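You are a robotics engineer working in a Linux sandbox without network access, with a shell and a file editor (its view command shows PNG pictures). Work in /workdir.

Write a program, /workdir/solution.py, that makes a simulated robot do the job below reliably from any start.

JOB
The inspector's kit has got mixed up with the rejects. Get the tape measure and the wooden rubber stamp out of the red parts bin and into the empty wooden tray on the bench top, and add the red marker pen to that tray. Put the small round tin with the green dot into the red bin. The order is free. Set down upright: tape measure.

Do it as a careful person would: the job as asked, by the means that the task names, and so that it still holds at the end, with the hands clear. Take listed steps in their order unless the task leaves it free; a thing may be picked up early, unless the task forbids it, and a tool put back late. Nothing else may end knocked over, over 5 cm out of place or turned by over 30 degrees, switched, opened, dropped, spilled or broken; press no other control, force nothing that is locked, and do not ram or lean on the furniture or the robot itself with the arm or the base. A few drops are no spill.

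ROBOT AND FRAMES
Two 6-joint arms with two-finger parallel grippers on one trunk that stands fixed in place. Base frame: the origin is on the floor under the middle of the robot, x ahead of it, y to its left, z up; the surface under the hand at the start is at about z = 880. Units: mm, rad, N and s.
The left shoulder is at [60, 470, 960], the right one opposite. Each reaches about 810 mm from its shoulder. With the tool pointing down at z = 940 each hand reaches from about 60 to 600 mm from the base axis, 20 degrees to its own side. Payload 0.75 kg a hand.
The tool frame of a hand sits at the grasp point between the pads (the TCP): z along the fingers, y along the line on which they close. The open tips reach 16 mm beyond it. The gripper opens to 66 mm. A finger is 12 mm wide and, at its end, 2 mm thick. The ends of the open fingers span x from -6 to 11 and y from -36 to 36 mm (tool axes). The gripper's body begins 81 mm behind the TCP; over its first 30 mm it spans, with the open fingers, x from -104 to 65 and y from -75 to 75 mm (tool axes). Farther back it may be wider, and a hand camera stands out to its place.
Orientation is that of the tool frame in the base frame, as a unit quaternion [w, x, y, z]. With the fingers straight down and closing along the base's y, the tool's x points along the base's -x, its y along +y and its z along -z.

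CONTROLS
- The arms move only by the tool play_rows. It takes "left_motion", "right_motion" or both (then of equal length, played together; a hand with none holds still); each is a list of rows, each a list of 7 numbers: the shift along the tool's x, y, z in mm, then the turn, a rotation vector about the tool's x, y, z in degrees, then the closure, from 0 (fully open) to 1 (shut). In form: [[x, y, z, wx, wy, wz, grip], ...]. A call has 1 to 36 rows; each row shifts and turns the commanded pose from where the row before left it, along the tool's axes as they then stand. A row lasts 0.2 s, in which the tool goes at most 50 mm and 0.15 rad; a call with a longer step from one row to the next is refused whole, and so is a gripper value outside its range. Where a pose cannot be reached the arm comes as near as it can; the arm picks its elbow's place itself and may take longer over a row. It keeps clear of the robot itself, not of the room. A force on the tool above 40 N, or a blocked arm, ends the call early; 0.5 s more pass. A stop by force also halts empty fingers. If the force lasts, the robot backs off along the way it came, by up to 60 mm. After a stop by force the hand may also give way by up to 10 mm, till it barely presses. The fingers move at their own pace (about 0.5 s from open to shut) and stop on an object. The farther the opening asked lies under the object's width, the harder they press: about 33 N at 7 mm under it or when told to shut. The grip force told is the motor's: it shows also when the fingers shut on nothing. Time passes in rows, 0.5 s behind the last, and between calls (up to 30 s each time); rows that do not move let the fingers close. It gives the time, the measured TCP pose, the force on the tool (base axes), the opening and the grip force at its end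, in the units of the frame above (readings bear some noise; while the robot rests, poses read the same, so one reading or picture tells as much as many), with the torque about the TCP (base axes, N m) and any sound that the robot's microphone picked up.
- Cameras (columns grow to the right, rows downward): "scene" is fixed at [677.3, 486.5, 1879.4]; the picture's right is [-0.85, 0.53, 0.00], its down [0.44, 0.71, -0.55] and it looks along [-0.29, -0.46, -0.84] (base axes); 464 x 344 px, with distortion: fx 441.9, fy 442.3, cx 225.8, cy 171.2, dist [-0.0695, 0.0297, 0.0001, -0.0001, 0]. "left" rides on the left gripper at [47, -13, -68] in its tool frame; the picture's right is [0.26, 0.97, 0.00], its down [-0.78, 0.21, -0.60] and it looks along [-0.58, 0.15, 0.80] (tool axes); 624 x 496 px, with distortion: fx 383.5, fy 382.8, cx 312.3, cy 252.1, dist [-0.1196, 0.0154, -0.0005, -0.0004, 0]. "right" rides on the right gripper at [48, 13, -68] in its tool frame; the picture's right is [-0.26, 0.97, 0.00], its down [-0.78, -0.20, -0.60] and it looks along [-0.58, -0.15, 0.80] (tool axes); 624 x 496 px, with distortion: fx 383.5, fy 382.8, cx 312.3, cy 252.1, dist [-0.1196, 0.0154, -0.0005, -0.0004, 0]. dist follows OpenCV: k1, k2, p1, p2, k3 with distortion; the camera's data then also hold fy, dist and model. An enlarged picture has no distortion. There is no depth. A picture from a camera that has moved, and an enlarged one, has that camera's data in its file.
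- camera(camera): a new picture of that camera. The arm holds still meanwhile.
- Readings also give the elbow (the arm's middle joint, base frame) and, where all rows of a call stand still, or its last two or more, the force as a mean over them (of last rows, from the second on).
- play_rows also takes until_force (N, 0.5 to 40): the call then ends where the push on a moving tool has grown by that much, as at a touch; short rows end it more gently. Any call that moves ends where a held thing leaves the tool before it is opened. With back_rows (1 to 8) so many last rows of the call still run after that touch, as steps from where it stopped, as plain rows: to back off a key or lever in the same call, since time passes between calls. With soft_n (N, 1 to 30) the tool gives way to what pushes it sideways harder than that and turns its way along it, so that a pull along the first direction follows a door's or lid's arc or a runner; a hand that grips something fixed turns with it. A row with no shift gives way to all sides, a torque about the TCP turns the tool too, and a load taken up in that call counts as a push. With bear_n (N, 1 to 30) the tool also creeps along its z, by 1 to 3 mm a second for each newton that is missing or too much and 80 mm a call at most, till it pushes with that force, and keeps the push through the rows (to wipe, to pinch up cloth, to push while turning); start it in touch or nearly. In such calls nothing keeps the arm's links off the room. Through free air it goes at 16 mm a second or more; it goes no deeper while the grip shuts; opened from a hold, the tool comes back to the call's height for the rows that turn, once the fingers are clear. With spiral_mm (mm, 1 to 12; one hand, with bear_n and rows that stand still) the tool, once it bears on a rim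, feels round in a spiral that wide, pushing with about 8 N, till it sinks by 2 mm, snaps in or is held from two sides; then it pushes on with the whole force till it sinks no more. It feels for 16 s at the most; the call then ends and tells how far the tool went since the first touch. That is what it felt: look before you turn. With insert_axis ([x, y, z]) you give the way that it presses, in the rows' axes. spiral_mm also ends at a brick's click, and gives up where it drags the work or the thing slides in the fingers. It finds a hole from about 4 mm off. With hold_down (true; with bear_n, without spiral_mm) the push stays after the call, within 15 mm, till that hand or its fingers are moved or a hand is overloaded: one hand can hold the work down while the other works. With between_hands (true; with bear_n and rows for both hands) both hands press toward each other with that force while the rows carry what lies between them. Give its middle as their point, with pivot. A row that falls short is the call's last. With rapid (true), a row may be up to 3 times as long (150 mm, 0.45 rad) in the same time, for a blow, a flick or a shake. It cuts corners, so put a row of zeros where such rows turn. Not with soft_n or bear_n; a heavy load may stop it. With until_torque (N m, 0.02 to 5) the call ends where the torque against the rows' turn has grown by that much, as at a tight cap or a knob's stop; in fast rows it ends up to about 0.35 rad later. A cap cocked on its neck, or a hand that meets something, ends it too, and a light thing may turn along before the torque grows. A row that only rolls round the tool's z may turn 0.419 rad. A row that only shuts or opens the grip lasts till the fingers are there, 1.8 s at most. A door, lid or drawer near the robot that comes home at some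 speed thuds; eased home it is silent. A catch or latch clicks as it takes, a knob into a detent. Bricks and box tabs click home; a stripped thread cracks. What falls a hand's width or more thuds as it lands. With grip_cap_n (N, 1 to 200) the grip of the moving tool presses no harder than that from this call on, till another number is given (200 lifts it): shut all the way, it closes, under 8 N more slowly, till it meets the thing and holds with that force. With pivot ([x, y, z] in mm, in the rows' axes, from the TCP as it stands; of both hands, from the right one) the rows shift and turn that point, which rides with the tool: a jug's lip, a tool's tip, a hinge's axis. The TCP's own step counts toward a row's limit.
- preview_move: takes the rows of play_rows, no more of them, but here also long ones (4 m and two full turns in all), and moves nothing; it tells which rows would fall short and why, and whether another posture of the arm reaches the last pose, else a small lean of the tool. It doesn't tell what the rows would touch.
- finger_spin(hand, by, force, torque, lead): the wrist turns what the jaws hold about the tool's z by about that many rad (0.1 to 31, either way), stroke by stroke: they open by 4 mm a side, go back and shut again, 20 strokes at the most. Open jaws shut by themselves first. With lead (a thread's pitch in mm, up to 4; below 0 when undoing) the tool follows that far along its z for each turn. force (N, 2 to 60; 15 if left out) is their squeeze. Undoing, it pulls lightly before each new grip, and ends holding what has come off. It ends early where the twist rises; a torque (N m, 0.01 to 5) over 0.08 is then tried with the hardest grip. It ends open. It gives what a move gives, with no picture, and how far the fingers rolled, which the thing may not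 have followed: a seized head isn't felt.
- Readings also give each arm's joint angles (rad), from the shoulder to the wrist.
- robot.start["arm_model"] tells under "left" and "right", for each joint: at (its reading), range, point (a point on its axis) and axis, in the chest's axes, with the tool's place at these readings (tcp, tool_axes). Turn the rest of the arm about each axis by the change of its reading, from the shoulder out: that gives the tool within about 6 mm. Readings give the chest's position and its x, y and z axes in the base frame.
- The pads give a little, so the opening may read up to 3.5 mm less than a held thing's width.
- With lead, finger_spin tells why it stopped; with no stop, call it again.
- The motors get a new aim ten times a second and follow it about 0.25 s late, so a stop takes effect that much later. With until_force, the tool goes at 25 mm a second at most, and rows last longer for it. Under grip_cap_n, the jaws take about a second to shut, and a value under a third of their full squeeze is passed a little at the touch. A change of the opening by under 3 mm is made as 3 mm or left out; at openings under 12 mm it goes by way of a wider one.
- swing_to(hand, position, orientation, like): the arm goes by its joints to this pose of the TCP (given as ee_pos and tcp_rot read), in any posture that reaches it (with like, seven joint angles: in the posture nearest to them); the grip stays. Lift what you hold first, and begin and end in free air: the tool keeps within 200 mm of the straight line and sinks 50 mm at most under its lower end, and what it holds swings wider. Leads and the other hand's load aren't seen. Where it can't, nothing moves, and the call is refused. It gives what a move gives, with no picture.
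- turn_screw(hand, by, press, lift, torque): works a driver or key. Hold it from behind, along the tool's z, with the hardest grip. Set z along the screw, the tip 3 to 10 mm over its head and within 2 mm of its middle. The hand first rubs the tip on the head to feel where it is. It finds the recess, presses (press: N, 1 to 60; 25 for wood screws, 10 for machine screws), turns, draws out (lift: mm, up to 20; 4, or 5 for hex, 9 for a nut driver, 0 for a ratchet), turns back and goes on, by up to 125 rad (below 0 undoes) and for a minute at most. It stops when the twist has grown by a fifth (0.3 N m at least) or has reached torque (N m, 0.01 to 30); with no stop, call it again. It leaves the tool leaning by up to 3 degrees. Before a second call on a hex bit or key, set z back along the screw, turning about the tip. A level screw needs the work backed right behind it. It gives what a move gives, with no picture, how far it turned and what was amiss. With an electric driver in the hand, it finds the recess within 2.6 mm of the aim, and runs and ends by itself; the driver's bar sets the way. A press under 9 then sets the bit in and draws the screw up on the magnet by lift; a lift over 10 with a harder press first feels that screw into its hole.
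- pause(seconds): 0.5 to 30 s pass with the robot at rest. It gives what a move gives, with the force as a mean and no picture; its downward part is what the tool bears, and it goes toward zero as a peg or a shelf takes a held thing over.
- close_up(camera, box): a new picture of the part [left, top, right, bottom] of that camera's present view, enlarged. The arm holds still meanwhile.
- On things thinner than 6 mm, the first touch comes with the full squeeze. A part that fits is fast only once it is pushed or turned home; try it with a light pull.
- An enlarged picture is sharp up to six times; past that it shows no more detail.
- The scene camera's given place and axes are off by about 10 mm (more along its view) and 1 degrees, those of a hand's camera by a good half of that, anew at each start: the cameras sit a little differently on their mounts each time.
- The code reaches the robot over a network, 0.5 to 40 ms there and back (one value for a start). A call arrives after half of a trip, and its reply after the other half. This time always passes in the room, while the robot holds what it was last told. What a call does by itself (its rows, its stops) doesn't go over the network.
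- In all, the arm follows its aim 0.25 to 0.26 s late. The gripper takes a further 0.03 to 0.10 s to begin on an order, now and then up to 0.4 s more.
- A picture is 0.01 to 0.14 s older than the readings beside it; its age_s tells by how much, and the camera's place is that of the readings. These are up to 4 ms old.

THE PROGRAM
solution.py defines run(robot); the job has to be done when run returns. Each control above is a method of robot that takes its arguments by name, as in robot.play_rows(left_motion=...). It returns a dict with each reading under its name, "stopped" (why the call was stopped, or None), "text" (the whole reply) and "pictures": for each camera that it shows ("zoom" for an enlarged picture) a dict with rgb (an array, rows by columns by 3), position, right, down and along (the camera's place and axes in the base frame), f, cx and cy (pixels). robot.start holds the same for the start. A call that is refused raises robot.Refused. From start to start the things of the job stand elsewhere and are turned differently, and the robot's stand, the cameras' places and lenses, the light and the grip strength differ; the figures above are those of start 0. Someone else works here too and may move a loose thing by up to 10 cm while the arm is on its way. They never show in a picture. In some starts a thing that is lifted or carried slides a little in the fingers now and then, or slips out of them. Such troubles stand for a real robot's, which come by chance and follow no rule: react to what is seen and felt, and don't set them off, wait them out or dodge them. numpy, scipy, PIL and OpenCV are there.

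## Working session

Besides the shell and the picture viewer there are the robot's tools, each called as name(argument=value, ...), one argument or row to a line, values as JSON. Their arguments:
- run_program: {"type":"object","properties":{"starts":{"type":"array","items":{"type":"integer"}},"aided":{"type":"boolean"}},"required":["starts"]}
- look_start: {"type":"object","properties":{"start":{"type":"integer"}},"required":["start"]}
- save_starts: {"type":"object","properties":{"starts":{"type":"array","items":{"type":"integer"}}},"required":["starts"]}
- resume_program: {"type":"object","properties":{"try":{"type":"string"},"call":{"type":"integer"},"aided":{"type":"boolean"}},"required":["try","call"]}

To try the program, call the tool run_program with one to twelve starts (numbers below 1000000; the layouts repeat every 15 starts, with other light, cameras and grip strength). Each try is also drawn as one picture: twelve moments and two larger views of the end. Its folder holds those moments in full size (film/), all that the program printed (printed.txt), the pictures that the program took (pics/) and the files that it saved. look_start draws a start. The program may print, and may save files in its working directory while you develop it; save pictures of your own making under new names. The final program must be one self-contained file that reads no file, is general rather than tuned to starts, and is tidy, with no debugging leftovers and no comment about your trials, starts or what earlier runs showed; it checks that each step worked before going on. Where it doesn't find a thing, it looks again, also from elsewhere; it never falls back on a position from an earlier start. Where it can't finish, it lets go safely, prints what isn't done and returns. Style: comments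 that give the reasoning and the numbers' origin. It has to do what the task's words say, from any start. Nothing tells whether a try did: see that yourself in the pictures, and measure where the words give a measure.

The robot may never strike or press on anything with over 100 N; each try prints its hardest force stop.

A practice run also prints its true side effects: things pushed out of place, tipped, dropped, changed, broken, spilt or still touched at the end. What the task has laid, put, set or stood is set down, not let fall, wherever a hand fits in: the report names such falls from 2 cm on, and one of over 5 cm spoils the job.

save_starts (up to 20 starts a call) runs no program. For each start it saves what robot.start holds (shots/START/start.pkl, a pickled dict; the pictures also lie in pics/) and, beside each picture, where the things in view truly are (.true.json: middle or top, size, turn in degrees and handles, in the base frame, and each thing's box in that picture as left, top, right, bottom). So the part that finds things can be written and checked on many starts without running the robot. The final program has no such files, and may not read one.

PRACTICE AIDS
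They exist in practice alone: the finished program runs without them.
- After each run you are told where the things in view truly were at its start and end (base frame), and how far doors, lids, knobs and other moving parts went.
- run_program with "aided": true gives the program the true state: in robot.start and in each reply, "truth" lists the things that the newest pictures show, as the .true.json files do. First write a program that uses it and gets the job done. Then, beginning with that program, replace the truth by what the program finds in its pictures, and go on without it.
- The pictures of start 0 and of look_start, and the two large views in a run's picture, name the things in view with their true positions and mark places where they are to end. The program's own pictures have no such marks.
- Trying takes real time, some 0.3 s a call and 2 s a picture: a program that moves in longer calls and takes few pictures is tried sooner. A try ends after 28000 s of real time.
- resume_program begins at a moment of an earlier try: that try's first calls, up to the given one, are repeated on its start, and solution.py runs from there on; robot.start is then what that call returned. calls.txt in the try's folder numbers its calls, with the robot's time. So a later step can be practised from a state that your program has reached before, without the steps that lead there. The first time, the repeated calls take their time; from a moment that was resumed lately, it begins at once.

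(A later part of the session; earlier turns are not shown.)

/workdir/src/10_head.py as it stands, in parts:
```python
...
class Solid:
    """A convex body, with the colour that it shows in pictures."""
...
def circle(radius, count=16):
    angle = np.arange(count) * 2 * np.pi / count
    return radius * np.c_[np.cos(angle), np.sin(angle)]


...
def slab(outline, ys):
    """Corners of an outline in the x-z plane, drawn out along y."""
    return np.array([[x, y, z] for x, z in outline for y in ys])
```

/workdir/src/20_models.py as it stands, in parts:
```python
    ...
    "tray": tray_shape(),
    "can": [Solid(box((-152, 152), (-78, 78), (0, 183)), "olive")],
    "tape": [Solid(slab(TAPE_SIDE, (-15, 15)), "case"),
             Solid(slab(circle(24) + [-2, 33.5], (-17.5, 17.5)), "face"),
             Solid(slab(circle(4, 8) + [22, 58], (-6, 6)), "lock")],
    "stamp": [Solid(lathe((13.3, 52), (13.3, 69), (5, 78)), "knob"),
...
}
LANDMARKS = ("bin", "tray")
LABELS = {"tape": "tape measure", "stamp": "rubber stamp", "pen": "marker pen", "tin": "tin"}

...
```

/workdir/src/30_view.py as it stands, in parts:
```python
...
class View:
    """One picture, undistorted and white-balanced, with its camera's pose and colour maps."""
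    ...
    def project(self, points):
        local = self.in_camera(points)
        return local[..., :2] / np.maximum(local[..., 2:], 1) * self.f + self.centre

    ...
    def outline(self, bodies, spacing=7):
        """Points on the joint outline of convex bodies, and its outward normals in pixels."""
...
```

```bash
cd /workdir; cat src/30_view.py; cat dev/lib.py; cat solution.py
```

```text
# ---------------------------------------------------------------------------------- pictures

class View:
    """One picture, undistorted and white-balanced, with its camera's pose and colour maps."""

    def __init__(self, source, picture, grey=None):
        self.source = source
        self.told = pose(Rotation.from_matrix(np.stack(
            [picture["right"], picture["down"], picture["along"]], 1)).as_matrix(),
            picture["position"])
        self.camera = self.told
        self.f, self.centre = picture["f"], np.array([picture["cx"], picture["cy"]], float)
        rgb = picture["rgb"]
        height, width = rgb.shape[:2]
        self.valid = np.ones((height, width), bool)
        if picture.get("dist") is not None:
            border = int(0.07 * width)  # room for the corners that the lens has pulled in
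            lens = np.array([[self.f, 0, self.centre[0]],
                             [0, picture["fy"], self.centre[1]], [0, 0, 1]])
            self.centre += border
            ideal = np.array([[self.f, 0, self.centre[0]], [0, self.f, self.centre[1]], [0, 0, 1]])
            x, y = cv2.initUndistortRectifyMap(
                lens, np.array(picture["dist"], float), None, ideal,
                (width + 2 * border, height + 2 * border), cv2.CV_32FC1)
            rgb = cv2.remap(rgb, x, y, cv2.INTER_LINEAR, borderMode=cv2.BORDER_REPLICATE)
            self.valid = (x > 1) & (y > 1) & (x < width - 2) & (y < height - 2)
        self.free = self.valid  # pixels that the hand's own fingers do not cover
        rgb = cv2.GaussianBlur(rgb.astype(np.float32), (0, 0), 0.8)
        self.grey = self.bench_grey(rgb) if grey is None else grey
        self.rgb = (rgb * (140 / self.grey)).astype(np.float32)
        self.maps = self.colour_maps()

    def bench_grey(self, rgb):
        """The colour of the grey bench, which is the brighter half of what has little colour."""
        pixels = rgb[self.valid][::7]
        tint = np.linalg.norm(np.diff(np.log(pixels + 4), axis=1), axis=1)
        pixels = pixels[(tint < 0.25) & (pixels[:, 1] > 50)]
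        return np.median(pixels[pixels[:, 1] >= np.percentile(pixels[:, 1], 40)], axis=0)

    def colour_maps(self):
        """How much each pixel is of each colour, 0 to 1. Ratios of channels hold in shadow
        too; the limits lie between the values measured on the things and on their grounds."""
        log = np.log(self.rgb + 6)
        rg, gb = log[..., 0] - log[..., 1], log[..., 1] - log[..., 2]
        value = self.rgb.max(2)
        lit = ramp(value, 18, 32)
        red = ramp(rg - 0.9 * np.maximum(gb, 0), 0.08, 0.35) * lit
        wood = ramp(gb, 0.12, 0.3) * ramp(rg, 0.04, 0.13) * ramp(gb - 0.6 * rg, -0.03, 0.1) * lit
        plain = 1 - ramp(np.hypot(rg, gb), 0.2, 0.4)
        around = cv2.resize(cv2.medianBlur(np.clip(value[::6, ::6], 0, 255).astype(np.uint8), 31),
                            value.shape[::-1])
        return {
            "red": red, "wood": wood,
            "blue": ramp(-gb, 0.15, 0.35) * ramp(-rg, -0.25, -0.05) * lit,
            "green": ramp(-rg, 0.15, 0.35) * ramp(gb, 0, 0.1) * ramp(value, 35, 55),
            "olive": ramp(gb - rg, 0.08, 0.2) * ramp(-rg, -0.02, 0.06) * ramp(value, 90, 65),
            "dark": np.maximum(plain * ramp(value, 120, 70), ramp(value, 45, 25)),
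            "pale": plain * ramp(value, 45, 75),
            "white": plain * ramp(value / (around + 1.0), 1.03, 1.2) * ramp(value, 70, 100),
            "black": ramp(value, 85, 25),
        }

    def in_camera(self, points):
        return (points - self.camera[:3, 3]) @ self.camera[:3, :3]

    def project(self, points):
        local = self.in_camera(points)
        return local[..., :2] / np.maximum(local[..., 2:], 1) * self.f + self.centre

    def sample(self, image, pixels):
        """The image's values at an array of places; 0 outside the picture."""
        if pixels.size == 0:
            return np.zeros(pixels.shape[:-1], np.float32)
        rows = pixels.reshape(len(pixels), -1, 2).astype(np.float32)
        values = cv2.remap(np.asarray(image, np.float32), rows, None, cv2.INTER_LINEAR)
        return values.reshape(pixels.shape[:-1])

    def silhouette(self, corners, near=12.0):
        """The corners that outline a convex body, after cutting it off just before the lens."""
        depth = self.in_camera(corners)[:, 2]
        front = depth > near
        if not front.any():
            return None
        i, j = np.nonzero(front[:, None] & ~front)
        share = ((depth[i] - near) / (depth[i] - depth[j]))[:, None]
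        corners = np.vstack([corners[front], corners[i] + share * (corners[j] - corners[i])])
        order = cv2.convexHull(self.project(corners).astype(np.float32), returnPoints=False)
        return corners[order[:, 0]]

    def mask(self, bodies, grow=0):
        mask = np.zeros(self.valid.shape, np.uint8)
        for rim in map(self.silhouette, bodies):
            if rim is not None:
                cv2.fillPoly(mask, [np.round(self.project(rim) * 8).astype(np.int32)], 1, shift=3)
        return cv2.dilate(mask, np.ones((2 * grow + 1,) * 2, np.uint8)) > 0

    def depth_of(self, solids, frame):
        """For each pixel, how far along the view the solids begin."""
        depth = np.full(self.valid.shape, 1e4, np.float32)
        eye = inv(frame) @ self.camera
        for solid in solids:
            v, u = np.nonzero(self.mask([apply(frame, solid.corners)]))
            height = solid.planes[:, :3] @ eye[:3, 3] + solid.planes[:, 3]
            facing = height > 0
            if len(u) and facing.any():
                rays = np.c_[(np.c_[u, v] - self.centre) / self.f, np.ones(len(u))]
                slope = rays @ (solid.planes[facing, :3] @ eye[:3, :3]).T
                entry = (height[facing] / np.maximum(-slope, 1e-6)).max(1)
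                farthest = self.in_camera(apply(frame, solid.corners))[:, 2].max()
                depth[v, u] = np.minimum(depth[v, u], np.minimum(entry, farthest))
        return depth

    def outline(self, bodies, spacing=7):
        """Points on the joint outline of convex bodies, and its outward normals in pixels."""
        points, normals = [np.zeros((0, 3))], [np.zeros((0, 2))]
        for rim in map(self.silhouette, bodies):
            if rim is None:
                continue
            pixels, depth = self.project(rim), self.in_camera(rim)[:, 2]
            sides = np.roll(pixels, -1, 0) - pixels
            lengths = np.linalg.norm(sides, axis=1)
            starts = np.r_[0, np.cumsum(lengths)]
            along = np.arange(spacing / 2, starts[-1], spacing)
            i = np.searchsorted(starts, along, "right") - 1
            j = (i + 1) % len(rim)
            t = (along - starts[i]) / lengths[i]
            t = t * depth[i] / (t * depth[i] + (1 - t) * depth[j])  # even in the picture
            points.append(rim[i] + t[:, None] * (rim[j] - rim[i]))
            normals.append(sides[i][:, ::-1] * [1, -1] / lengths[i, None])
        points, normals = np.vstack(points), np.vstack(normals)
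        pixels = self.project(points)
        keep = ((self.sample(self.free, pixels) > 0.9)
                & (self.sample(self.mask(bodies), pixels + 2.5 * normals) < 0.1))
        return points[keep], normals[keep]

    def match(self, bodies, inside, outside, level, reach):
        """Pairs points of the bodies' outline with the step from inside to outside that lies
        within reach pixels of each. The step's exact place is where level falls fastest."""
        points, normals = self.outline(bodies)
        pixels = self.project(points)
        shifts = np.arange(-reach, reach + 1)

        def along(image, offsets):
            return self.sample(image, pixels[:, None] + offsets[..., None] * normals[:, None])

        def fall(image):  # mean of the 4 pixels before each shift less that of the 4 behind
            line = along(image, np.arange(-reach - 4, reach + 5)[None])
            return sum(line[:, k:k + len(shifts)] * np.sign(4 - k) / 4 for k in range(9))

        strength = np.minimum(fall(inside), -fall(outside))
        best = np.argmax(strength * (1 - 0.4 * (shifts / reach) ** 2), axis=1)
        offset, fine = shifts[best].astype(float), np.arange(-3, 3.1, 0.5)
        for _ in range(2):
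            drop = np.maximum(-np.diff(along(level, offset[:, None] + fine), axis=1), 0) ** 2
            offset += np.clip(drop @ (fine[1:] - 0.25) / (drop.sum(1) + 1e-6), -1.5, 1.5)
        good = strength[np.arange(len(best)), best] > 0.4
        return points[good], normals[good], (pixels + offset[:, None] * normals)[good]


def robust_fit(misfit, x, prior, information, scale):
    """Gauss-Newton steps on misfits in pixels, with Cauchy weights and a Gaussian prior.
    Neighbouring outline points share their errors, so each counts as if 3 pixels unsure.
    Returns the estimate and its information matrix."""
    for _ in range(3):
        error = misfit(x)
        jacobian = np.stack([(misfit(x + 1e-4 * unit) - error) / 1e-4
                             for unit in np.eye(len(x))], 1)
        weighted = jacobian.T / (1 + (error / scale) ** 2) / max(3, scale) ** 2
        total = information + weighted @ jacobian
        x = x - np.linalg.solve(total, weighted @ error + information @ (x - prior))
    return x, total


def fit_mount(view, mount, gap):
    """The hand camera's true pose in the tool frame, from the outline of the black fingers.
    Returns it with the number of outline points that fit to a pixel."""
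    x, black = np.zeros(6), view.maps["black"]
    information = np.diag(np.array([7, 4, 7, 0.007, 0.007, 0.007]) ** -2.0)

    def misfit(x):
        view.camera = pose(rot(x[3:]) @ mount[:3, :3], mount[:3, 3] + x[:3])
        return ((view.project(points) - found) * normals).sum(1)

    view.camera = mount
    for reach in (70, 60, 50, 40, 25, 15, 8, 4):
        matched = view.match(finger_corners(gap, -30), black * view.valid,
                             (1 - black) * view.valid, -view.rgb[..., 1], reach)
        points, normals, found = (a[matched[0][:, 2] > -22] for a in matched)  # not the cut end
        x, _ = robust_fit(misfit, x, np.zeros(6), information, max(reach / 5, 0.7))
        support = int((np.abs(misfit(x)) < 1).sum())
    return view.camera, support


import numpy as np, pickle, cv2
from scipy.spatial.transform import Rotation as Rot
def R_of(q): return Rot.from_quat([q[1],q[2],q[3],q[0]]).as_matrix()
def rv(v): return Rot.from_rotvec(v).as_matrix()
def logR(R): return Rot.from_matrix(R).as_rotvec()
DOWN=np.array([[-1.,0,0],[0,1,0],[0,0,-1]])
def Rz(d): return rv([0,0,np.radians(d)])
def tool(yaw=0,lean=0,toward=0):
    """yaw: direction in which the tool's -x (D405 side) points; fingers lean toward azimuth `toward`"""
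    a=np.radians(toward)
    return rv(np.radians(lean)*np.array([np.sin(a),-np.cos(a),0]))@Rz(yaw)@DOWN
class Dev:
    def __init__(s,robot):
        s.r=robot; s.last=robot.start; s.log=[('start',robot.start,None)]
        s.cmd={h:(np.array(s.last[h+'_ee_pos']),R_of(s.last[h+'_tcp_rot'])) for h in('left','right')}
        s.grip={'left':0,'right':0}
    def rows(s,h,p,R,step=35,turn=0.13,grip=None):
        p0,R0=s.cmd[h]; p=np.array(p,float); w=logR(R0.T@R)
        n=max(1,int(np.ceil(max(np.linalg.norm(p-p0)/step,np.linalg.norm(w)/turn))))
        g=s.grip[h] if grip is None else grip
        out=[];Rk=R0
        for k in range(n):
            out.append([*map(float,Rk.T@(p-p0)/n),*map(float,np.degrees(w/n)),g]); Rk=Rk@rv(w/n)
        return out
    def move(s,h,p=None,R=None,step=35,turn=0.13,grip=None,tag='move',rest=0,**kw):
        p=s.cmd[h][0] if p is None else np.array(p,float); R=s.cmd[h][1] if R is None else R
        rows=s.rows(h,p,R,step,turn,grip)
        if grip is not None: s.grip[h]=grip
        rows+=[[0,0,0,0,0,0,s.grip[h]]]*rest
        for k in range(0,len(rows),36):
            r=s.r.play_rows(**{h+'_motion':rows[k:k+36]},**kw)
            if r['stopped']: break
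        s.cmd[h]=(p,R); s.last=r; s.log.append((tag,r,(h,p,R)))
        if r['stopped']: print(tag,'STOP',r['stopped'])
        return r
    def pic(s,c,tag='pic'):
        r=s.r.camera(camera=c); s.log.append((tag,{**s.last,**r},c)); return r
    def zoom(s,c,box,tag='zoom'):
        r=s.r.close_up(camera=c,box=[int(b) for b in box]); s.log.append((tag,{**s.last,**r},c)); return r
    def save(s): pickle.dump(s.log,open('log.pkl','wb'))
def camR(p): return np.stack([p['right'],p['down'],p['along']],1)
def project(pic,P,R=None,t=None):
    R=camR(pic) if R is None else R; t=np.array(pic['position']) if t is None else t
    c=(np.atleast_2d(P)-t)@R; x=c[:,0]/c[:,2]; y=c[:,1]/c[:,2]
    k1,k2,p1,p2,k3=pic.get('dist',[0]*5); r2=x*x+y*y; d=1+r2*(k1+r2*(k2+r2*k3))
    return np.stack([pic['f']*(x*d+2*p1*x*y+p2*(r2+2*x*x))+pic['cx'],pic.get('fy',pic['f'])*(y*d+p1*(r2+2*y*y)+2*p2*x*y)+pic['cy']],1)
def truth(r,name,key='centre'):
    for t in r['truth']:
        if t['name']==name and key in t: return t
SIDE={'left':-1,'right':1}
def _ry(a): c,s=np.cos(a),np.sin(a); return np.array([[c,0,s],[0,1,0],[-s,0,c]])
def _rz(a): c,s=np.cos(a),np.sin(a); return np.array([[c,-s,0],[s,c,0],[0,0,1]])
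LO=np.array([-3.054,-1.815,0.035,-3.054,-1.83,-3.054]); HI=np.array([3.054,1.22,3.1,3.054,2.199,3.054])
def fk(h,q,frames=False):
    s=SIDE[h]; S=np.array([60,-470.*s,960]); A=_rz(s*q[0]); E=S+A@_ry(q[1])@[60,0,300]
    F=A@_ry(q[1]+q[2]); W=E+300*F[:,2]; G=F@_rz(s*q[3]); R=G@_ry(q[4])@_rz(s*q[5]); p=W+199.7*R[:,2]
    if frames: return p,R,[S,S,E,W,W,W],[np.array([0,0,s*1.]),A[:,1],A[:,1],s*F[:,2],G[:,1],s*R[:,2]]
    return p,R
def ik(h,p,R):
    s=SIDE[h]; W=np.array(p)-199.7*R[:,2]-[60,-470.*s,960]; az=np.arctan2(W[1],W[0]); d=np.linalg.norm(W); a=np.hypot(60,300)
    if d>=a+300: return None
    q2=np.arctan2(np.hypot(W[0],W[1]),W[2])-np.arccos((a*a+d*d-300**2)/(2*a*d))-np.arctan2(60,300)
    q3=np.pi-np.arccos((a*a+300**2-d*d)/(2*a*300))+np.arctan2(60,300)
    M=(_rz(az)@_ry(q2+q3)).T@R
    return np.array([s*az,q2,q3,s*np.arctan2(M[1,2],M[0,2]),np.arccos(M[2,2]),s*np.arctan2(M[2,1],-M[2,0])])
def q_of(r,h): return np.array(r[h+'_joint angles'])[[0,1,3,4,5,6]]
def jmove(d,h,p,R,tag='move',grip=None,rest=0):
    """joint-space line played as rows"""
    q0=ik(h,*d.cmd[h]); q1=ik(h,p,R)
    if q1 is None or (q1<LO+.02).any() or (q1>HI-.02).any(): print('skip',h,p,q1); return None
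    n=2
    while True:
        Ps=[fk(h,q) for q in np.linspace(q0,q1,n)]
        if all(np.linalg.norm(a[0]-b[0])<40 and np.linalg.norm(logR(a[1].T@b[1]))<0.145 for a,b in zip(Ps,Ps[1:])): break
        n+=1
    if grip is not None: d.grip[h]=grip
    rows=[[*map(float,a[1].T@(b[0]-a[0])),*map(float,np.degrees(logR(a[1].T@b[1]))),d.grip[h]] for a,b in zip(Ps,Ps[1:])]+[[0]*6+[d.grip[h]]]*rest
    for k in range(0,len(rows),36):
        r=d.r.play_rows(**{h+'_motion':rows[k:k+36]})
        if r['stopped']: print('STOP',h,p,r['stopped']); break
    d.cmd[h]=(np.array(p,float),R); d.last=r; d.log.append((tag,r,(h,np.array(p,float),R))); return r
import sys; sys.path.insert(0,'/workdir/dev')
from lib import *
def run(robot):
    d=Dev(robot); B=np.array(truth(robot.start,'tape measure')['centre'])*[1,1,0]+[40,0,0]
    t=truth(robot.start,'wooden tray','top'); T=np.array(t['top'])*[1,1,0]
    jmove(d,'left',[300,450,1150],tool()); jmove(d,'right',[300,-450,1150],tool())
    for h,s in (('left',1),('right',-1)):
        for g in (0,0.3,0.6,0.9):
            jmove(d,h,[330,s*470,1000],tool(0,-20,0),grip=g,rest=3); d.pic(h,'finger')
        jmove(d,h,[300,s*450,1150],tool(),grip=0)
    def look(h,p,R):
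        if jmove(d,h,p,R,rest=2): d.pic(h)
    a=T+[-70,-20,1130]
    for dp,yaw in (([0,0,40],0),([0,0,-40],0),([40,0,0],0),([-40,0,0],0),([0,40,0],20),([0,-40,0],-20)):
        jmove(d,'right',a+dp,tool(yaw)); look('right',a,tool())
    for dp,R in (([-60,0,1060],tool()),([0,-60,1080],tool(90)),([0,-60,1120],tool(90,-10,90)),([0,0,1080],tool(150)),([0,0,1100],tool(-45)),([0,20,1080],tool(-90,20,90)),([-20,0,1100],tool(-90,25,70)),([-60,-150,1060],tool(60)),([-60,-200,1020],tool(60)),([-40,-50,1050],tool(20,10,45))):
        look('right',T+dp,R)
    jmove(d,'right',[300,-450,1150],tool())
    a=B+[-90,30,1150]
    for dp,yaw in (([0,0,30],0),([0,0,-40],0),([40,0,0],0),([-40,0,0],0),([0,40,0],20),([0,-30,0],-20)):
        jmove(d,'left',a+dp,tool(yaw,5,-45)); look('left',a,tool(0,5,-45))
    for dp,R in (([-40,60,1150],tool(-90)),([-40,150,1100],tool(-70)),([-60,200,1050],tool(-70)),([-40,0,1170],tool(90,22,-90)),([-40,0,1110],tool(90,20,-90)),([-40,0,1050],tool(90,20,-90)),([20,0,1130],tool(100,25,-70)),([-60,-100,1100],tool(105,28,-70)),([-70,-150,1060],tool(105,28,-70)),([-70,-100,1100],tool(0,28,-60)),([-70,-120,1080],tool(-60,28,-60)),([-70,-120,1080],tool(-200,28,-30))):
        look('left',B+dp,R)
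    d.save()
```

View /workdir/start0/pics/000_scene.png

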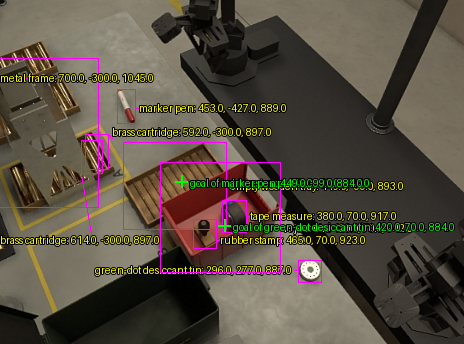

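```bash
cd /workdir; cat dev/vis.py; python3 -c "
import pickle
L=pickle.load(open('runs/007_start8/log.pkl','rb'))
print([ (t,e if isinstance(e,str) else None) for t,r,e in L if t in('pic','finger')][:5])
r=L[0][1]
print(r.keys())
for t in r['truth']: print(t)
print({k:(v if k!='rgb' else v.shape) for k,v in r['pictures']['left'].items()})
print(L[1][1]['text'])
"; cat dev/fit_kin2.py
```

```text
from lib import *
from scipy.optimize import least_squares
_maps={}
def ramp(x,a,b): return np.clip((x-a)/(b-a),0,1)
class View:
    def __init__(s,pic):
        rgb=pic['rgb']; h,w=rgb.shape[:2]; s.f=pic['f']; s.c=np.array([pic['cx'],pic['cy']]); s.valid=np.ones((h,w),bool)
        if 'dist' in pic:
            K=np.array([[pic['f'],0,pic['cx']],[0,pic['fy'],pic['cy']],[0,0,1]]); m=int(.07*w); s.c=s.c+m
            N=np.array([[s.f,0,s.c[0]],[0,s.f,s.c[1]],[0,0,1]])
            mx,my=cv2.initUndistortRectifyMap(K,np.array(pic['dist'],float),None,N,(w+2*m,h+2*m),cv2.CV_32FC1)
            rgb=cv2.remap(rgb,mx,my,cv2.INTER_LINEAR,borderMode=cv2.BORDER_REPLICATE); s.valid=(mx>1)&(my>1)&(mx<w-2)&(my<h-2)
        s.raw=rgb; s.R=Rot.from_matrix(camR(pic)).as_matrix(); s.t=np.array(pic['position'],float)
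        im=cv2.GaussianBlur(rgb.astype(np.float32),(0,0),0.8)
        lg=np.log(im+4); a=lg[...,0]-lg[...,1]; b=lg[...,1]-lg[...,2]
        grey=s.valid&(im[...,1]>75)&(np.hypot(a,b)<.22)
        ref=np.median(im[grey],0) if grey.sum()>500 else np.array([135.,135,135])
        s.ref=ref; im=(im*(140/ref)).astype(np.float32); lg=np.log(im+6); s.a=a=lg[...,0]-lg[...,1]; s.b=b=lg[...,1]-lg[...,2]; s.v=v=im.max(2); s.im=im
        s.red=ramp(a-np.maximum(b,0)*.9,.08,.35)*ramp(v,18,32)
        s.wood=ramp(b,.12,.35)*ramp(a,.04,.13)*ramp(b-.6*a,-.03,.1)*ramp(v,18,32)
    def cam(s,P): return (P-s.t)@s.R
    def px(s,P): c=s.cam(P); return c[...,:2]/c[...,2:]*s.f+s.c
    def hull(s,P,near=12):
        c=s.cam(P); front=c[:,2]>near
        if not front.all():
            if not front.any(): return None
            i,j=np.nonzero(front[:,None]&~front[None,:]); k=((c[i,2]-near)/(c[i,2]-c[j,2]))[:,None]
            P=np.vstack([P[front],P[i]+k*(P[j]-P[i])])
        u=s.px(P); i=cv2.convexHull(u.astype(np.float32),returnPoints=False)[:,0]
        return P[i],u[i]
    def mask(s,parts,grow=0):
        m=np.zeros(s.valid.shape,np.uint8)
        for P in parts:
            h=s.hull(P)
            if h is not None: cv2.fillPoly(m,[np.round(h[1]*8).astype(np.int32)],1,shift=3)
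        return cv2.dilate(m,np.ones((2*grow+1,)*2,np.uint8)) if grow else m
    def at(s,m,u):
        u=u.astype(np.float32); sh=u.shape[:-1]; u=u.reshape(len(u),-1,2)
        return cv2.remap(m.astype(np.float32),u[...,0],u[...,1],cv2.INTER_LINEAR,borderValue=0).reshape(sh)
    def outline(s,parts,step=6,ids=False):
        m=s.mask(parts); X=[];N=[];I=[]
        for k,P in enumerate(parts):
            h=s.hull(P)
            if h is None: continue
            Q,u=h; d=np.roll(u,-1,0)-u; L=np.linalg.norm(d,axis=1); cum=np.r_[0,np.cumsum(L)]
            t=np.arange(step/2,cum[-1],step); i=np.searchsorted(cum,t,'right')-1; j=(i+1)%len(u); w=(t-cum[i])/L[i]
            z=s.cam(Q)[:,2]; w=(w*z[i]/(w*z[i]+(1-w)*z[j]))[:,None]
            X.append(Q[i]+w*(Q[j]-Q[i])); N.append(d[i][:,::-1]*[1,-1]/L[i][:,None])
            if ids:
                idx=np.array([np.argmin(np.linalg.norm(P-q,axis=1)) for q in Q]); ok=np.linalg.norm(P[idx]-Q,axis=1)<1e-6
                I.append(np.c_[np.full(len(i),k),idx[i],idx[j],w[:,0],ok[i]&ok[j]])
        if not X: return (np.zeros((0,3)),np.zeros((0,2)))+((np.zeros((0,5)),) if ids else ())
        X=np.vstack(X);N=np.vstack(N);u=s.px(X)
        if len(X)==0: return (X,N)+((np.zeros((0,5)),) if ids else ())
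        ok=(s.at(s.valid,u)>.9)&(s.at(m,u+2.5*N)<.1)
        return (X[ok],N[ok])+((np.vstack(I)[ok],) if ids else ())
    def edges(s,X,N,inside,outside,reach,w=4,level=None):
        """offset of the best inside->outside step along each normal, and its strength"""
        if len(X)==0: return np.zeros((0,2)),np.zeros(0)
        u=s.px(X); t=np.arange(-reach-w,reach+w+1); U=u[:,None]+t[None,:,None]*N[:,None]
        A=s.at(inside,U); B=s.at(outside,U); cA=np.cumsum(np.pad(A,((0,0),(1,0))),1); cB=np.cumsum(np.pad(B,((0,0),(1,0))),1)
        k=np.arange(w,len(t)-w); mean=lambda c,a,b:(c[:,b]-c[:,a])/w
        S=np.minimum(mean(cA,k-w,k)-mean(cA,k+1,k+1+w),mean(cB,k+1,k+1+w)-mean(cB,k-w,k))
        best=np.argmax(S*(1-.4*(t[k]/reach)**2),1); r=np.arange(len(X)); st=S[r,best]
        off=t[k[best]].astype(float); tt=np.arange(-3,3.1,.5)
        for _ in range(2):
            C=s.at(s.im[...,1] if level is None else level,u[:,None]+(off[:,None]+tt)[...,None]*N[:,None]); g=np.abs(np.diff(C,axis=1))**2 if level is None else np.maximum(-np.diff(C,axis=1),0)**2
            off=off+np.clip(g@(tt[1:]-.25)/(g.sum(1)+1e-6),-1.5,1.5)
        return u+off[:,None]*N,st
def box(x0,x1,y0,y1,z0,z1): return np.array([[x,y,z] for x in(x0,x1) for y in(y0,y1) for z in(z0,z1)],float)
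def draw(v,parts,im=None,col=(0,255,0)):
    if im is None: im=(255*(v.raw[:,:,::-1]/255.)**0.7).astype(np.uint8).copy()*v.valid[...,None]
    X,N=v.outline(parts,3)
    for u in v.px(X): cv2.circle(im,tuple(np.round(u).astype(int)),0,col,-1)
    return im
def grid(ims,n,scale=1,path='/workdir/viz/a.png'):
    H=max(i.shape[0] for i in ims);W=max(i.shape[1] for i in ims)
    ims=[np.pad(i,((0,H-i.shape[0]),(0,W-i.shape[1]),(0,0))) for i in ims]; ims+=[np.zeros_like(ims[0])]*(-len(ims)%n)
    g=np.vstack([np.hstack(ims[k:k+n]) for k in range(0,len(ims),n)])
    cv2.imwrite(path,cv2.resize(g,None,fx=scale,fy=scale,interpolation=cv2.INTER_AREA))
def finger(gap,z=-30):
    k=(16-z)/46; a=np.array([8.95,-.8,.15,1.63]); b=a+k*(np.array([18.34,-17.18,4.61,21.98])-a)
    return [np.array([[x,s*(gap/2+y),zz] for e,zz in((a,16),(b,z)) for x in e[:2] for y in e[2:]]) for s in(-1,1)]
NOM={}
for h,sg in(('left',1),('right',-1)):
    R=np.array([[.256*sg,.967,0],[-.776,.205*sg,-.597],[-.577,.152*sg,.802]]).T; NOM[h]=(Rot.from_matrix(R).as_matrix(),np.array([47.7,-12.7*sg,-67.5]))
def robust(e,sc): return np.sign(e)*sc*np.sqrt(np.log1p((e/sc)**2))
def mount(h,items):
    vs=[]; x=np.zeros(6)
    for r in items:
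        v=View(r['pictures'][h]); v.gap=r[h+'_finger_gap']; v.dark=(1-ramp(v.v,25,85))*v.valid; v.light=ramp(v.v,25,85)*v.valid; vs.append(v)
    def setcam(v,x): v.R=rv(x[3:])@NOM[h][0]; v.t=NOM[h][1]+x[:3]
    for reach in [60,50,40,25,15,8,4,4]:
        obs=[]
        for v in vs:
            setcam(v,x); X,N=v.outline(finger(v.gap),8); U,st=v.edges(X,N,v.dark,v.light,reach); ok=(st>.5)&(X[:,2]>-22); obs.append((v,X[ok],N[ok],U[ok]))
        def res(x):
            out=[x/[7,4,7,.007,.007,.007]]
            for v,X,N,U in obs: setcam(v,x); out.append(robust(((v.px(X)-U)*N).sum(1),max(reach/5,.7))/max(1,reach/5))
            return np.concatenate(out)
        x=least_squares(res,x,max_nfev=8,x_scale='jac').x
    return rv(x[3:])@NOM[h][0],NOM[h][1]+x[:3]
def bin_parts(m):
    xt,yt,xb,yb,r,nw,nz,z0=m; t=3; H=125
    def ring(z):
        k=z/H; a=xb+k*(xt-xb); b=yb+k*(yt-yb)
        return np.array([[sx*(a-r+r*np.cos(p)),sy*(b-r+r*np.sin(p)),z] for sx in(-1,1) for sy in(-1,1) for p in(0,np.pi/4,np.pi/2)]).reshape(2,2,3,3)
    lo,mid,hi=ring(z0),ring(nz),ring(H); P=[np.vstack([lo.reshape(-1,3),mid.reshape(-1,3)])]
    P.append(np.vstack([mid[1].reshape(-1,3),hi[1].reshape(-1,3)]))
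    for s in(0,1):
        P.append(np.vstack([g[:,s,1:].reshape(-1,3) for g in(mid,hi)]+[g[:,s,2]-[0,(2*s-1)*t,0] for g in(mid,hi)]))
        P.append(np.vstack([g[0,s] for g in(mid,hi)]+[[[g[0,s,0,0]+dx,(2*s-1)*nw,g[0,s,0,2]] for dx in(0,t)] for g in(mid,hi)]))
    return P
def tray_parts(m): return [box(-m[0],m[0],-m[1],m[1],0,m[2])]
def place(parts,x,y,yaw,z=880): return [P@_rz(yaw).T+[x,y,z] for P in parts]
from lib import _rz,_ry
[('finger', 'left'), ('finger', 'left'), ('finger', 'left'), ('finger', 'left'), ('finger', 'right')]
dict_keys(['stopped', 'text', 'time', 'left_ee_pos', 'left_tcp_rot', 'left_contact_force', 'left_moment', 'left_finger_gap', 'left_finger_force', 'left_joint angles', 'left_elbow', 'right_ee_pos', 'right_tcp_rot', 'right_contact_force', 'right_moment', 'right_finger_gap', 'right_finger_force', 'right_joint angles', 'right_elbow', 'chest position', 'chest axes', 'truth', 'pictures', 'arm_model'])
{'name': 'tape measure', 'centre': [380.0, 120.0, 917.0], 'size': [72.0, 32.0, 67.0], 'yaw': -90.0, 'tilt': 1, 'foot_top_z': [884.0, 951.0]}
{'name': 'wooden tray', 'top': [420.0, -80.0, 884.0], 'size': [136.0, 236.0], 'yaw': -90.0}
{'name': 'rubber stamp', 'centre': [465.0, 120.0, 923.0], 'size': [62.0, 30.0, 78.0], 'yaw': -90.0, 'tilt': 0, 'foot_top_z': [884.0, 962.0]}
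{'name': 'marker pen', 'centre': [473.0, -350.0, 889.0], 'size': [135.0, 20.0, 18.0], 'yaw': -158.0, 'tilt': 0, 'foot_top_z': [880.0, 898.0]}
{'name': 'green-dot desiccant tin', 'centre': [472.0, 265.0, 887.0], 'size': [52.0, 52.0, 14.0], 'yaw': -83.0, 'tilt': 0, 'foot_top_z': [880.0, 894.0]}
{'name': 'reject bin', 'top': [420.0, 120.0, 884.0], 'size': [136.0, 221.0], 'yaw': -90.0}
{'name': 'reject bin', 'centre': [420.0, 120.0, 942.0], 'size': [150.0, 235.0, 125.0], 'yaw': -90.0, 'tilt': 0, 'foot_top_z': [880.0, 1005.0], 'handles': [[305.0, 120.0, 945.0]]}
{'name': 'empty wooden tray', 'centre': [420.0, -80.0, 893.0], 'size': [146.0, 250.0, 27.0], 'yaw': -90.0, 'tilt': 0, 'foot_top_z': [880.0, 907.0]}
{'position': array([ 208.6,  123.1, 1259.8]), 'right': array([-0.2545,  0.967 ,  0.0115]), 'down': array([0.7804, 0.1985, 0.5929]), 'along': array([ 0.5711,  0.1599, -0.8052]), 'f': 383.5, 'cx': 312.3, 'cy': 252.1, 'fy': 382.8, 'dist': array([-0.1196,  0.0154, -0.0005, -0.0004,  0.    ]), 'model': 'radial', 'age_s': 0.086, 'rgb': (496, 624, 3)}
time: 2.6
left_ee_pos: [301.8, 450.7, 1147.0]
left_tcp_rot: [-0.008, 0.002, 1.0, -0.004]
left_contact_force: [9.8, -1.9, 9.3]
left_moment: [0.1, 0.32, 0.05]
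left_finger_gap: 66.0
left_finger_force: 0.1
left_joint angles: [0.07, -0.335, 0.0, 1.623, 0.01, 1.869, 0.07]
left_elbow: [17.9, 473.0, 1262.9]
right_ee_pos: [257.6, -134.1, 1191.9]
right_tcp_rot: [-0.003, 0.0, 1.0, -0.005]
right_contact_force: [0.8, -0.1, -0.3]
right_moment: [0.06, 0.01, 0.05]
right_finger_gap: 66.0
right_finger_force: 0.0
right_joint angles: [1.038, 0.271, 0.0, 0.744, 0.0, 2.14, 1.038]
right_elbow: [130.0, -351.2, 1232.9]
left joints allow a turn about the tool's z of: [2.967, -2.967]
chest position: [0.0, -0.1, 960.1]
chest axes: [[1.0, 0.0, 0.0], [0.0, 1.0, 0.0], [0.0, 0.0, 1.0]]
import sys; sys.path.insert(0,'/workdir/dev')
from vis import *
from lib import _rz
m,S,V=pickle.load(open('dev/obs.pkl','rb'))
def jac(h,q):
    p,R,pts,ax=fk(h,q,True); return np.array([np.r_[np.cross(a,p-c),a] for c,a in zip(pts,ax)]).T,p,R,pts,ax
def grav(h,q):
    J,p,R,pts,ax=jac(h,q); S,_,E,W=pts[:4]
    M=[(1,.8,(S+E)/2),(2,.75,(E+W)/2),(4,.9,W+100*R[:,2]-10*R[:,0])]
    return np.array([sum(np.cross(c-pts[j],[0,0,-9.81*m])@ax[j] for k,m,c in M if k>=j)/1000 for j in range(6)])
for v in V: v['J']=jac(v['h'],v['q'])[0]; v['g']=grav(v['h'],v['q'])
def run(name,s):
    Vs=[v for v in V if v['s']==s]; pr=[];sl={}
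    def add(k,p): sl[k]=slice(len(pr),len(pr)+len(p)); pr.extend(p)
    for h in('left','right'):
        add(h+'J',[.012,.012,.012,.04,.04,.04]); add(h+'t',[.7]*3+[.005]*3)
        add(h+'P',[3 if 'P' in name else 1e-3]*3); add(h+'G',[.004 if 'G' in name else 1e-7]*6); add(h+'B',[.01 if 'B' in name else 1e-7]*3)
    add('tray',[.5,.5,.007]); add('bin',[.5,.5,.003]); pr=np.array(pr)
    def err(v,z):
        h=v['h']; dq=z[sl[h+'J']]+z[sl[h+'G']]*v['g']; p0,R0=fk(h,v['q']); p1,R1=fk(h,v['q']+dq)
        b=z[sl[h+'B']]; R=rv(b)@R1@R0.T@v['R0']@rv(z[sl[h+'t']][3:]); return v['p0']+p1-p0+z[sl[h+'P']]+R@z[sl[h+'t']][:3]+np.cross(b,p0-[60,-470*SIDE[h],912]),R
    def res(z,split=False):
        out=[z/pr]
        for v in Vs:
            p,R=err(v,z); Rc=R@v['M'][0]; t=p+R@v['M'][1]; o=[]
            for (N,U,I,X),k,c in zip(v['obs'],('bin','tray'),(S[s][0],S[s][1][:2])):
                d=z[sl[k]]; c=np.r_[c,0]; X=(X-c)@_rz(d[2]).T+c+[d[0],d[1],0]; C=(X-t)@Rc; e=((C[:,:2]/C[:,2:]*v['f']+v['c']-U)*N).sum(1); o.append(e if split else robust(e,2)/3)
            out.append(np.concatenate(o))
        return out[1:] if split else np.concatenate(out)
    z=least_squares(res,np.zeros(len(pr)),x_scale=pr,max_nfev=30).x; E=res(z,True)
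    print(name,s,'px',np.median(np.abs(np.concatenate(E))).round(2),'worst view',max(np.median(np.abs(e)) for e in E).round(2))
    if name in('J','JPG'):
        for h in('left','right'): print('    ',np.degrees(z[sl[h+'J']]).round(1),z[sl[h+'t']][:3].round(1),z[sl[h+'P']].round(1),np.degrees(z[sl[h+'G']]).round(2))
for name in('J','JP','JG','JPG','JPB'):
    for s in range(3): run(name,s)
```

```bash
cd /workdir; cat > dev/common.py <<'EOF'
import sys, pickle, time, glob
sys.path.insert(0,'/workdir/dev')
src=''.join(open(f).read() for f in sorted(glob.glob('/workdir/src/*.py')))
open('/workdir/dev/cat.py','w').write(src)
from cat import *
def grid(ims,n,scale=1,path='/workdir/viz/a.png'):
    H=max(i.shape[0] for i in ims);W=max(i.shape[1] for i in ims)
    ims=[np.pad(i,((0,H-i.shape[0]),(0,W-i.shape[1]),(0,0))) for i in ims]; ims+=[np.zeros_like(ims[0])]*(-len(ims)%n)
    g=np.vstack([np.hstack(ims[k:k+n]) for k in range(0,len(ims),n)])
    cv2.imwrite(path,cv2.resize(g,None,fx=scale,fy=scale,interpolation=cv2.INTER_AREA))
def bgr(v): return ((255*np.clip(v.rgb[:,:,::-1]/255.,0,1)**0.7).astype(np.uint8)*v.valid[...,None]).copy()
def draw(v,bodies,im=None,col=(0,255,0),spacing=3):
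    if im is None: im=bgr(v)
    X,N=v.outline(bodies,spacing)
    for u in v.project(X): cv2.circle(im,tuple(np.round(u).astype(int)),0,col,-1)
    return im
def tr(r,name,key='centre'):
    for t in r['truth']:
        if name in t['name'] and key in t: return t
EOF
cat > dev/t1.py <<'EOF'
from common import *
ims=[]
for s in (8,12,2):
    L=pickle.load(open(f'runs/007_start{s}/log.pkl','rb'))
    P=[(r,e) for t,r,e in L if t=='pic']
    print(s,len(P),''.join(e[0] for r,e in P))
    lefts=[r for r,e in P if e=='left']
    g=View('left',lefts[0]['pictures']['left']).grey
    for k in (9,11):
        v=View('left',lefts[k]['pictures']['left'],g)
        m=v.maps
        ims+= [bgr(v),(np.dstack([m['blue'],m['dark'],m['red']])*255).astype(np.uint8)]
grid(ims,4,0.6)
EOF
python3 dev/t1.py
```

```text
8 31 rrrrrrrrrrrrrllllllllllllllllll
12 33 rrrrrrrrrrrrrrrrlllllllllllllllll
2 31 rrrrrrrrrrrrrllllllllllllllllll
```

View /workdir/viz/a.png

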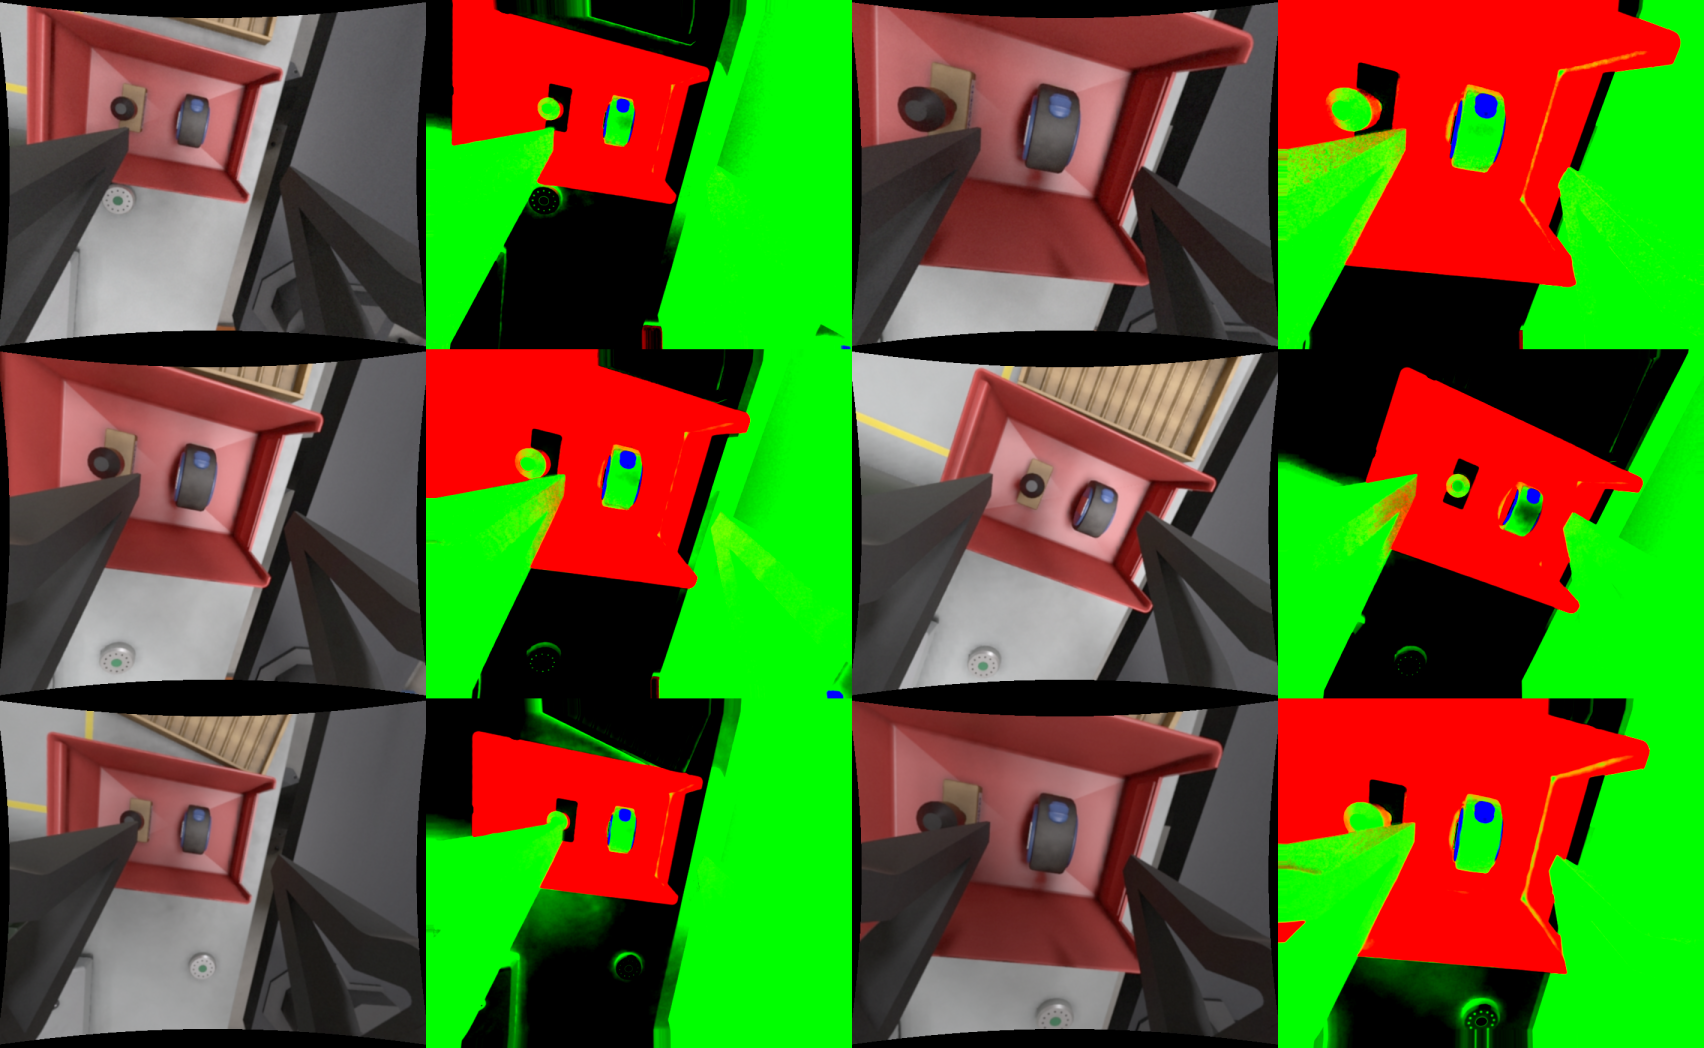

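```bash
cd /workdir; python3 - <<'EOF'
import json,glob,collections,numpy as np
D=collections.defaultdict(list)
for s in range(15):
    T=[]
    for f in glob.glob(f'shots/{s}/pics/*.true.json'):
        j=json.load(open(f)); T+= j if isinstance(j,list) else j.get('things',j)
    b=[t for t in T if t['name']=='reject bin' and ('centre' in t or 'middle' in t)][0]; k='centre' if 'centre' in b else 'middle'
    for t in T:
        if k in t: D[t['name']].append((s,*np.round(np.array(t[k])-[b[k][0],b[k][1],880]),*t['size'],t['yaw']))
for n,v in D.items():
    u=collections.Counter(tuple(float(a) for a in x[1:]) for x in set(v))
    print(n,len(u),list(u.items())[:4])
EOF
```

```text
Traceback (most recent call last):
  File "<stdin>", line 9, in <module>
KeyError: 'size'
```

```bash
cd /workdir; python3 - <<'EOF'
import json,glob,collections,numpy as np
D=collections.defaultdict(list)
for s in range(15):
    T=[]
    for f in glob.glob(f'shots/{s}/pics/*.true.json'):
        j=json.load(open(f)); T+= j if isinstance(j,list) else j.get('things',j)
    b=[t for t in T if t['name']=='reject bin' and ('centre' in t or 'middle' in t)][0]; k='centre' if 'centre' in b else 'middle'
    for t in T:
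        if k in t: D[t['name']].append((s,*np.round(np.array(t[k])-[b[k][0],b[k][1],880]),*t.get('size',[]),t.get('yaw',0)))
for n,v in D.items():
    u=collections.Counter(tuple(float(a) for a in x[1:]) for x in set(v))
    print(n,len(u),list(u.items())[:4] if 'cartr' not in n else (np.min([x[1:4] for x in v],0),np.max([x[1:4] for x in v],0)))
EOF
```

```text
Traceback (most recent call last):
  File "<stdin>", line 7, in <module>
IndexError: list index out of range
```

```bash
cd /workdir; python3 - <<'EOF'
import json,glob,collections,numpy as np
D=collections.defaultdict(list)
for s in range(15):
    T=[]
    for f in glob.glob(f'shots/{s}/pics/*.true.json'):
        j=json.load(open(f)); T+= j if isinstance(j,list) else j.get('things',j)
    b=[t for t in T if t['name']=='reject bin']
    if not b: print(s,'no bin'); continue
    b=b[0]; c=b.get('centre') or b.get('top')
    for t in T:
        if 'centre' in t: D[t['name']].append((s,*np.round(np.array(t['centre'])-[c[0],c[1],880]),*t.get('size',[]),t.get('yaw',0)))
for n,v in D.items():
    u=collections.Counter(tuple(float(a) for a in x[1:]) for x in set(v))
    print(n,len(u),list(u.items())[:3] if 'cartr' not in n else (np.min([x[1:4] for x in v],0),np.max([x[1:4] for x in v],0)))
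EOF
```

```text
3 no bin
6 no bin
10 no bin
14 no bin
tape measure 1 [((-40.0, 0.0, 37.0, 72.0, 32.0, 67.0, -90.0), 11)]
rubber stamp 1 [((45.0, 0.0, 43.0, 62.0, 30.0, 78.0, -90.0), 11)]
marker pen 11 [((-65.0, -383.0, 9.0, 135.0, 20.0, 18.0, -64.0), 1), ((-4.0, -342.0, 9.0, 135.0, 20.0, 18.0, -26.0), 1), ((53.0, -470.0, 9.0, 135.0, 20.0, 18.0, -158.0), 1)]
green-dot desiccant tin 11 [((-91.0, 249.0, 7.0, 52.0, 52.0, 14.0, -78.0), 1), ((26.0, 213.0, 7.0, 52.0, 52.0, 14.0, -27.0), 1), ((-105.0, 181.0, 7.0, 52.0, 52.0, 14.0, -176.0), 1)]
empty wooden tray 9 [((-15.0, -180.0, 13.0, 146.0, 250.0, 27.0, 92.0), 1), ((29.0, -169.0, 13.0, 146.0, 250.0, 27.0, 91.0), 1), ((-25.0, -189.0, 13.0, 146.0, 250.0, 27.0, 76.0), 1)]
bench scale tare button 1 [((142.0, 300.0, 64.0, 0.0), 3)]
reject bin 1 [((0.0, 0.0, 62.0, 150.0, 235.0, 125.0, -90.0), 11)]
metal frame 1 [((280.0, -370.0, 165.0, 164.0, 132.0, 330.0, -90.0), 3)]
brass cartridge 8 (array([ 172., -830.,   13.]), array([ 237., -370.,   17.]))
left bench drawer 1 [((-21.0, 380.0, -128.0, 0.0), 3)]
right bench drawer 1 [((-21.0, -520.0, -128.0, 0.0), 5)]
```

```bash
cd /workdir; python3 - <<'EOF'
import re
s=open('src/20_models.py').read()
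s=s.replace('''    "can": [Solid(box((-152, 152), (-78, 78), (0, 183)), "olive")],
''','')
s=s.replace('''             Solid(slab(circle(24) + [-2, 33.5], (-17.5, 17.5)), "face"),
             Solid(slab(circle(4, 8) + [22, 58], (-6, 6)), "lock")],''','''             Solid(slab(circle(24) + [-2, 33.5], (-17.5, -15)), "face"),
             Solid(slab(circle(24) + [-2, 33.5], (15, 17.5)), "face"),
             Solid(slab([(15, 64), (17, 66), (28, 56), (26, 54)], (-6, 6)), "lock")],''')
s=s.replace('''LANDMARKS = ("bin", "tray")
''','''# The equipment along the back of the bench, as keep-out boxes in the frame of the bin.
EQUIPMENT = [Solid(box((111, 450), (50, 600), (0, 190))),  # green can, scale
             Solid(box((205, 450), (-470, -270), (0, 340))),  # metal frame
             Solid(box((150, 450), (-900, 50), (0, 45)))]  # filled trays
BENCH_FRONT = -175.0  # in that frame too
LANDMARKS = ("bin", "tray")
''')
open('src/20_models.py','w').write(s)
EOF
cat > dev/t2.py <<'EOF'
from common import *
ims=[]
for s in (8,12,2):
    L=pickle.load(open(f'runs/007_start{s}/log.pkl','rb'))
    P=[(r,e) for t,r,e in L if t=='pic']
    R=[r for r,e in P if e=='right']
    g=View('right',R[0]['pictures']['right']).grey
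    for k in (-2,):
        v=View('right',R[k]['pictures']['right'],g)
        m=v.maps
        ims+= [bgr(v),(np.dstack([m['white'],m['wood'],m['red']])*255).astype(np.uint8)]
    v=View('right',R[0]['pictures']['right'],g); m=v.maps
    ims+= [bgr(v),(np.dstack([m['white'],m['wood'],m['red']])*255).astype(np.uint8)]
grid(ims,4,0.5)
EOF
python3 dev/t2.py
```

```text
(no output)
```

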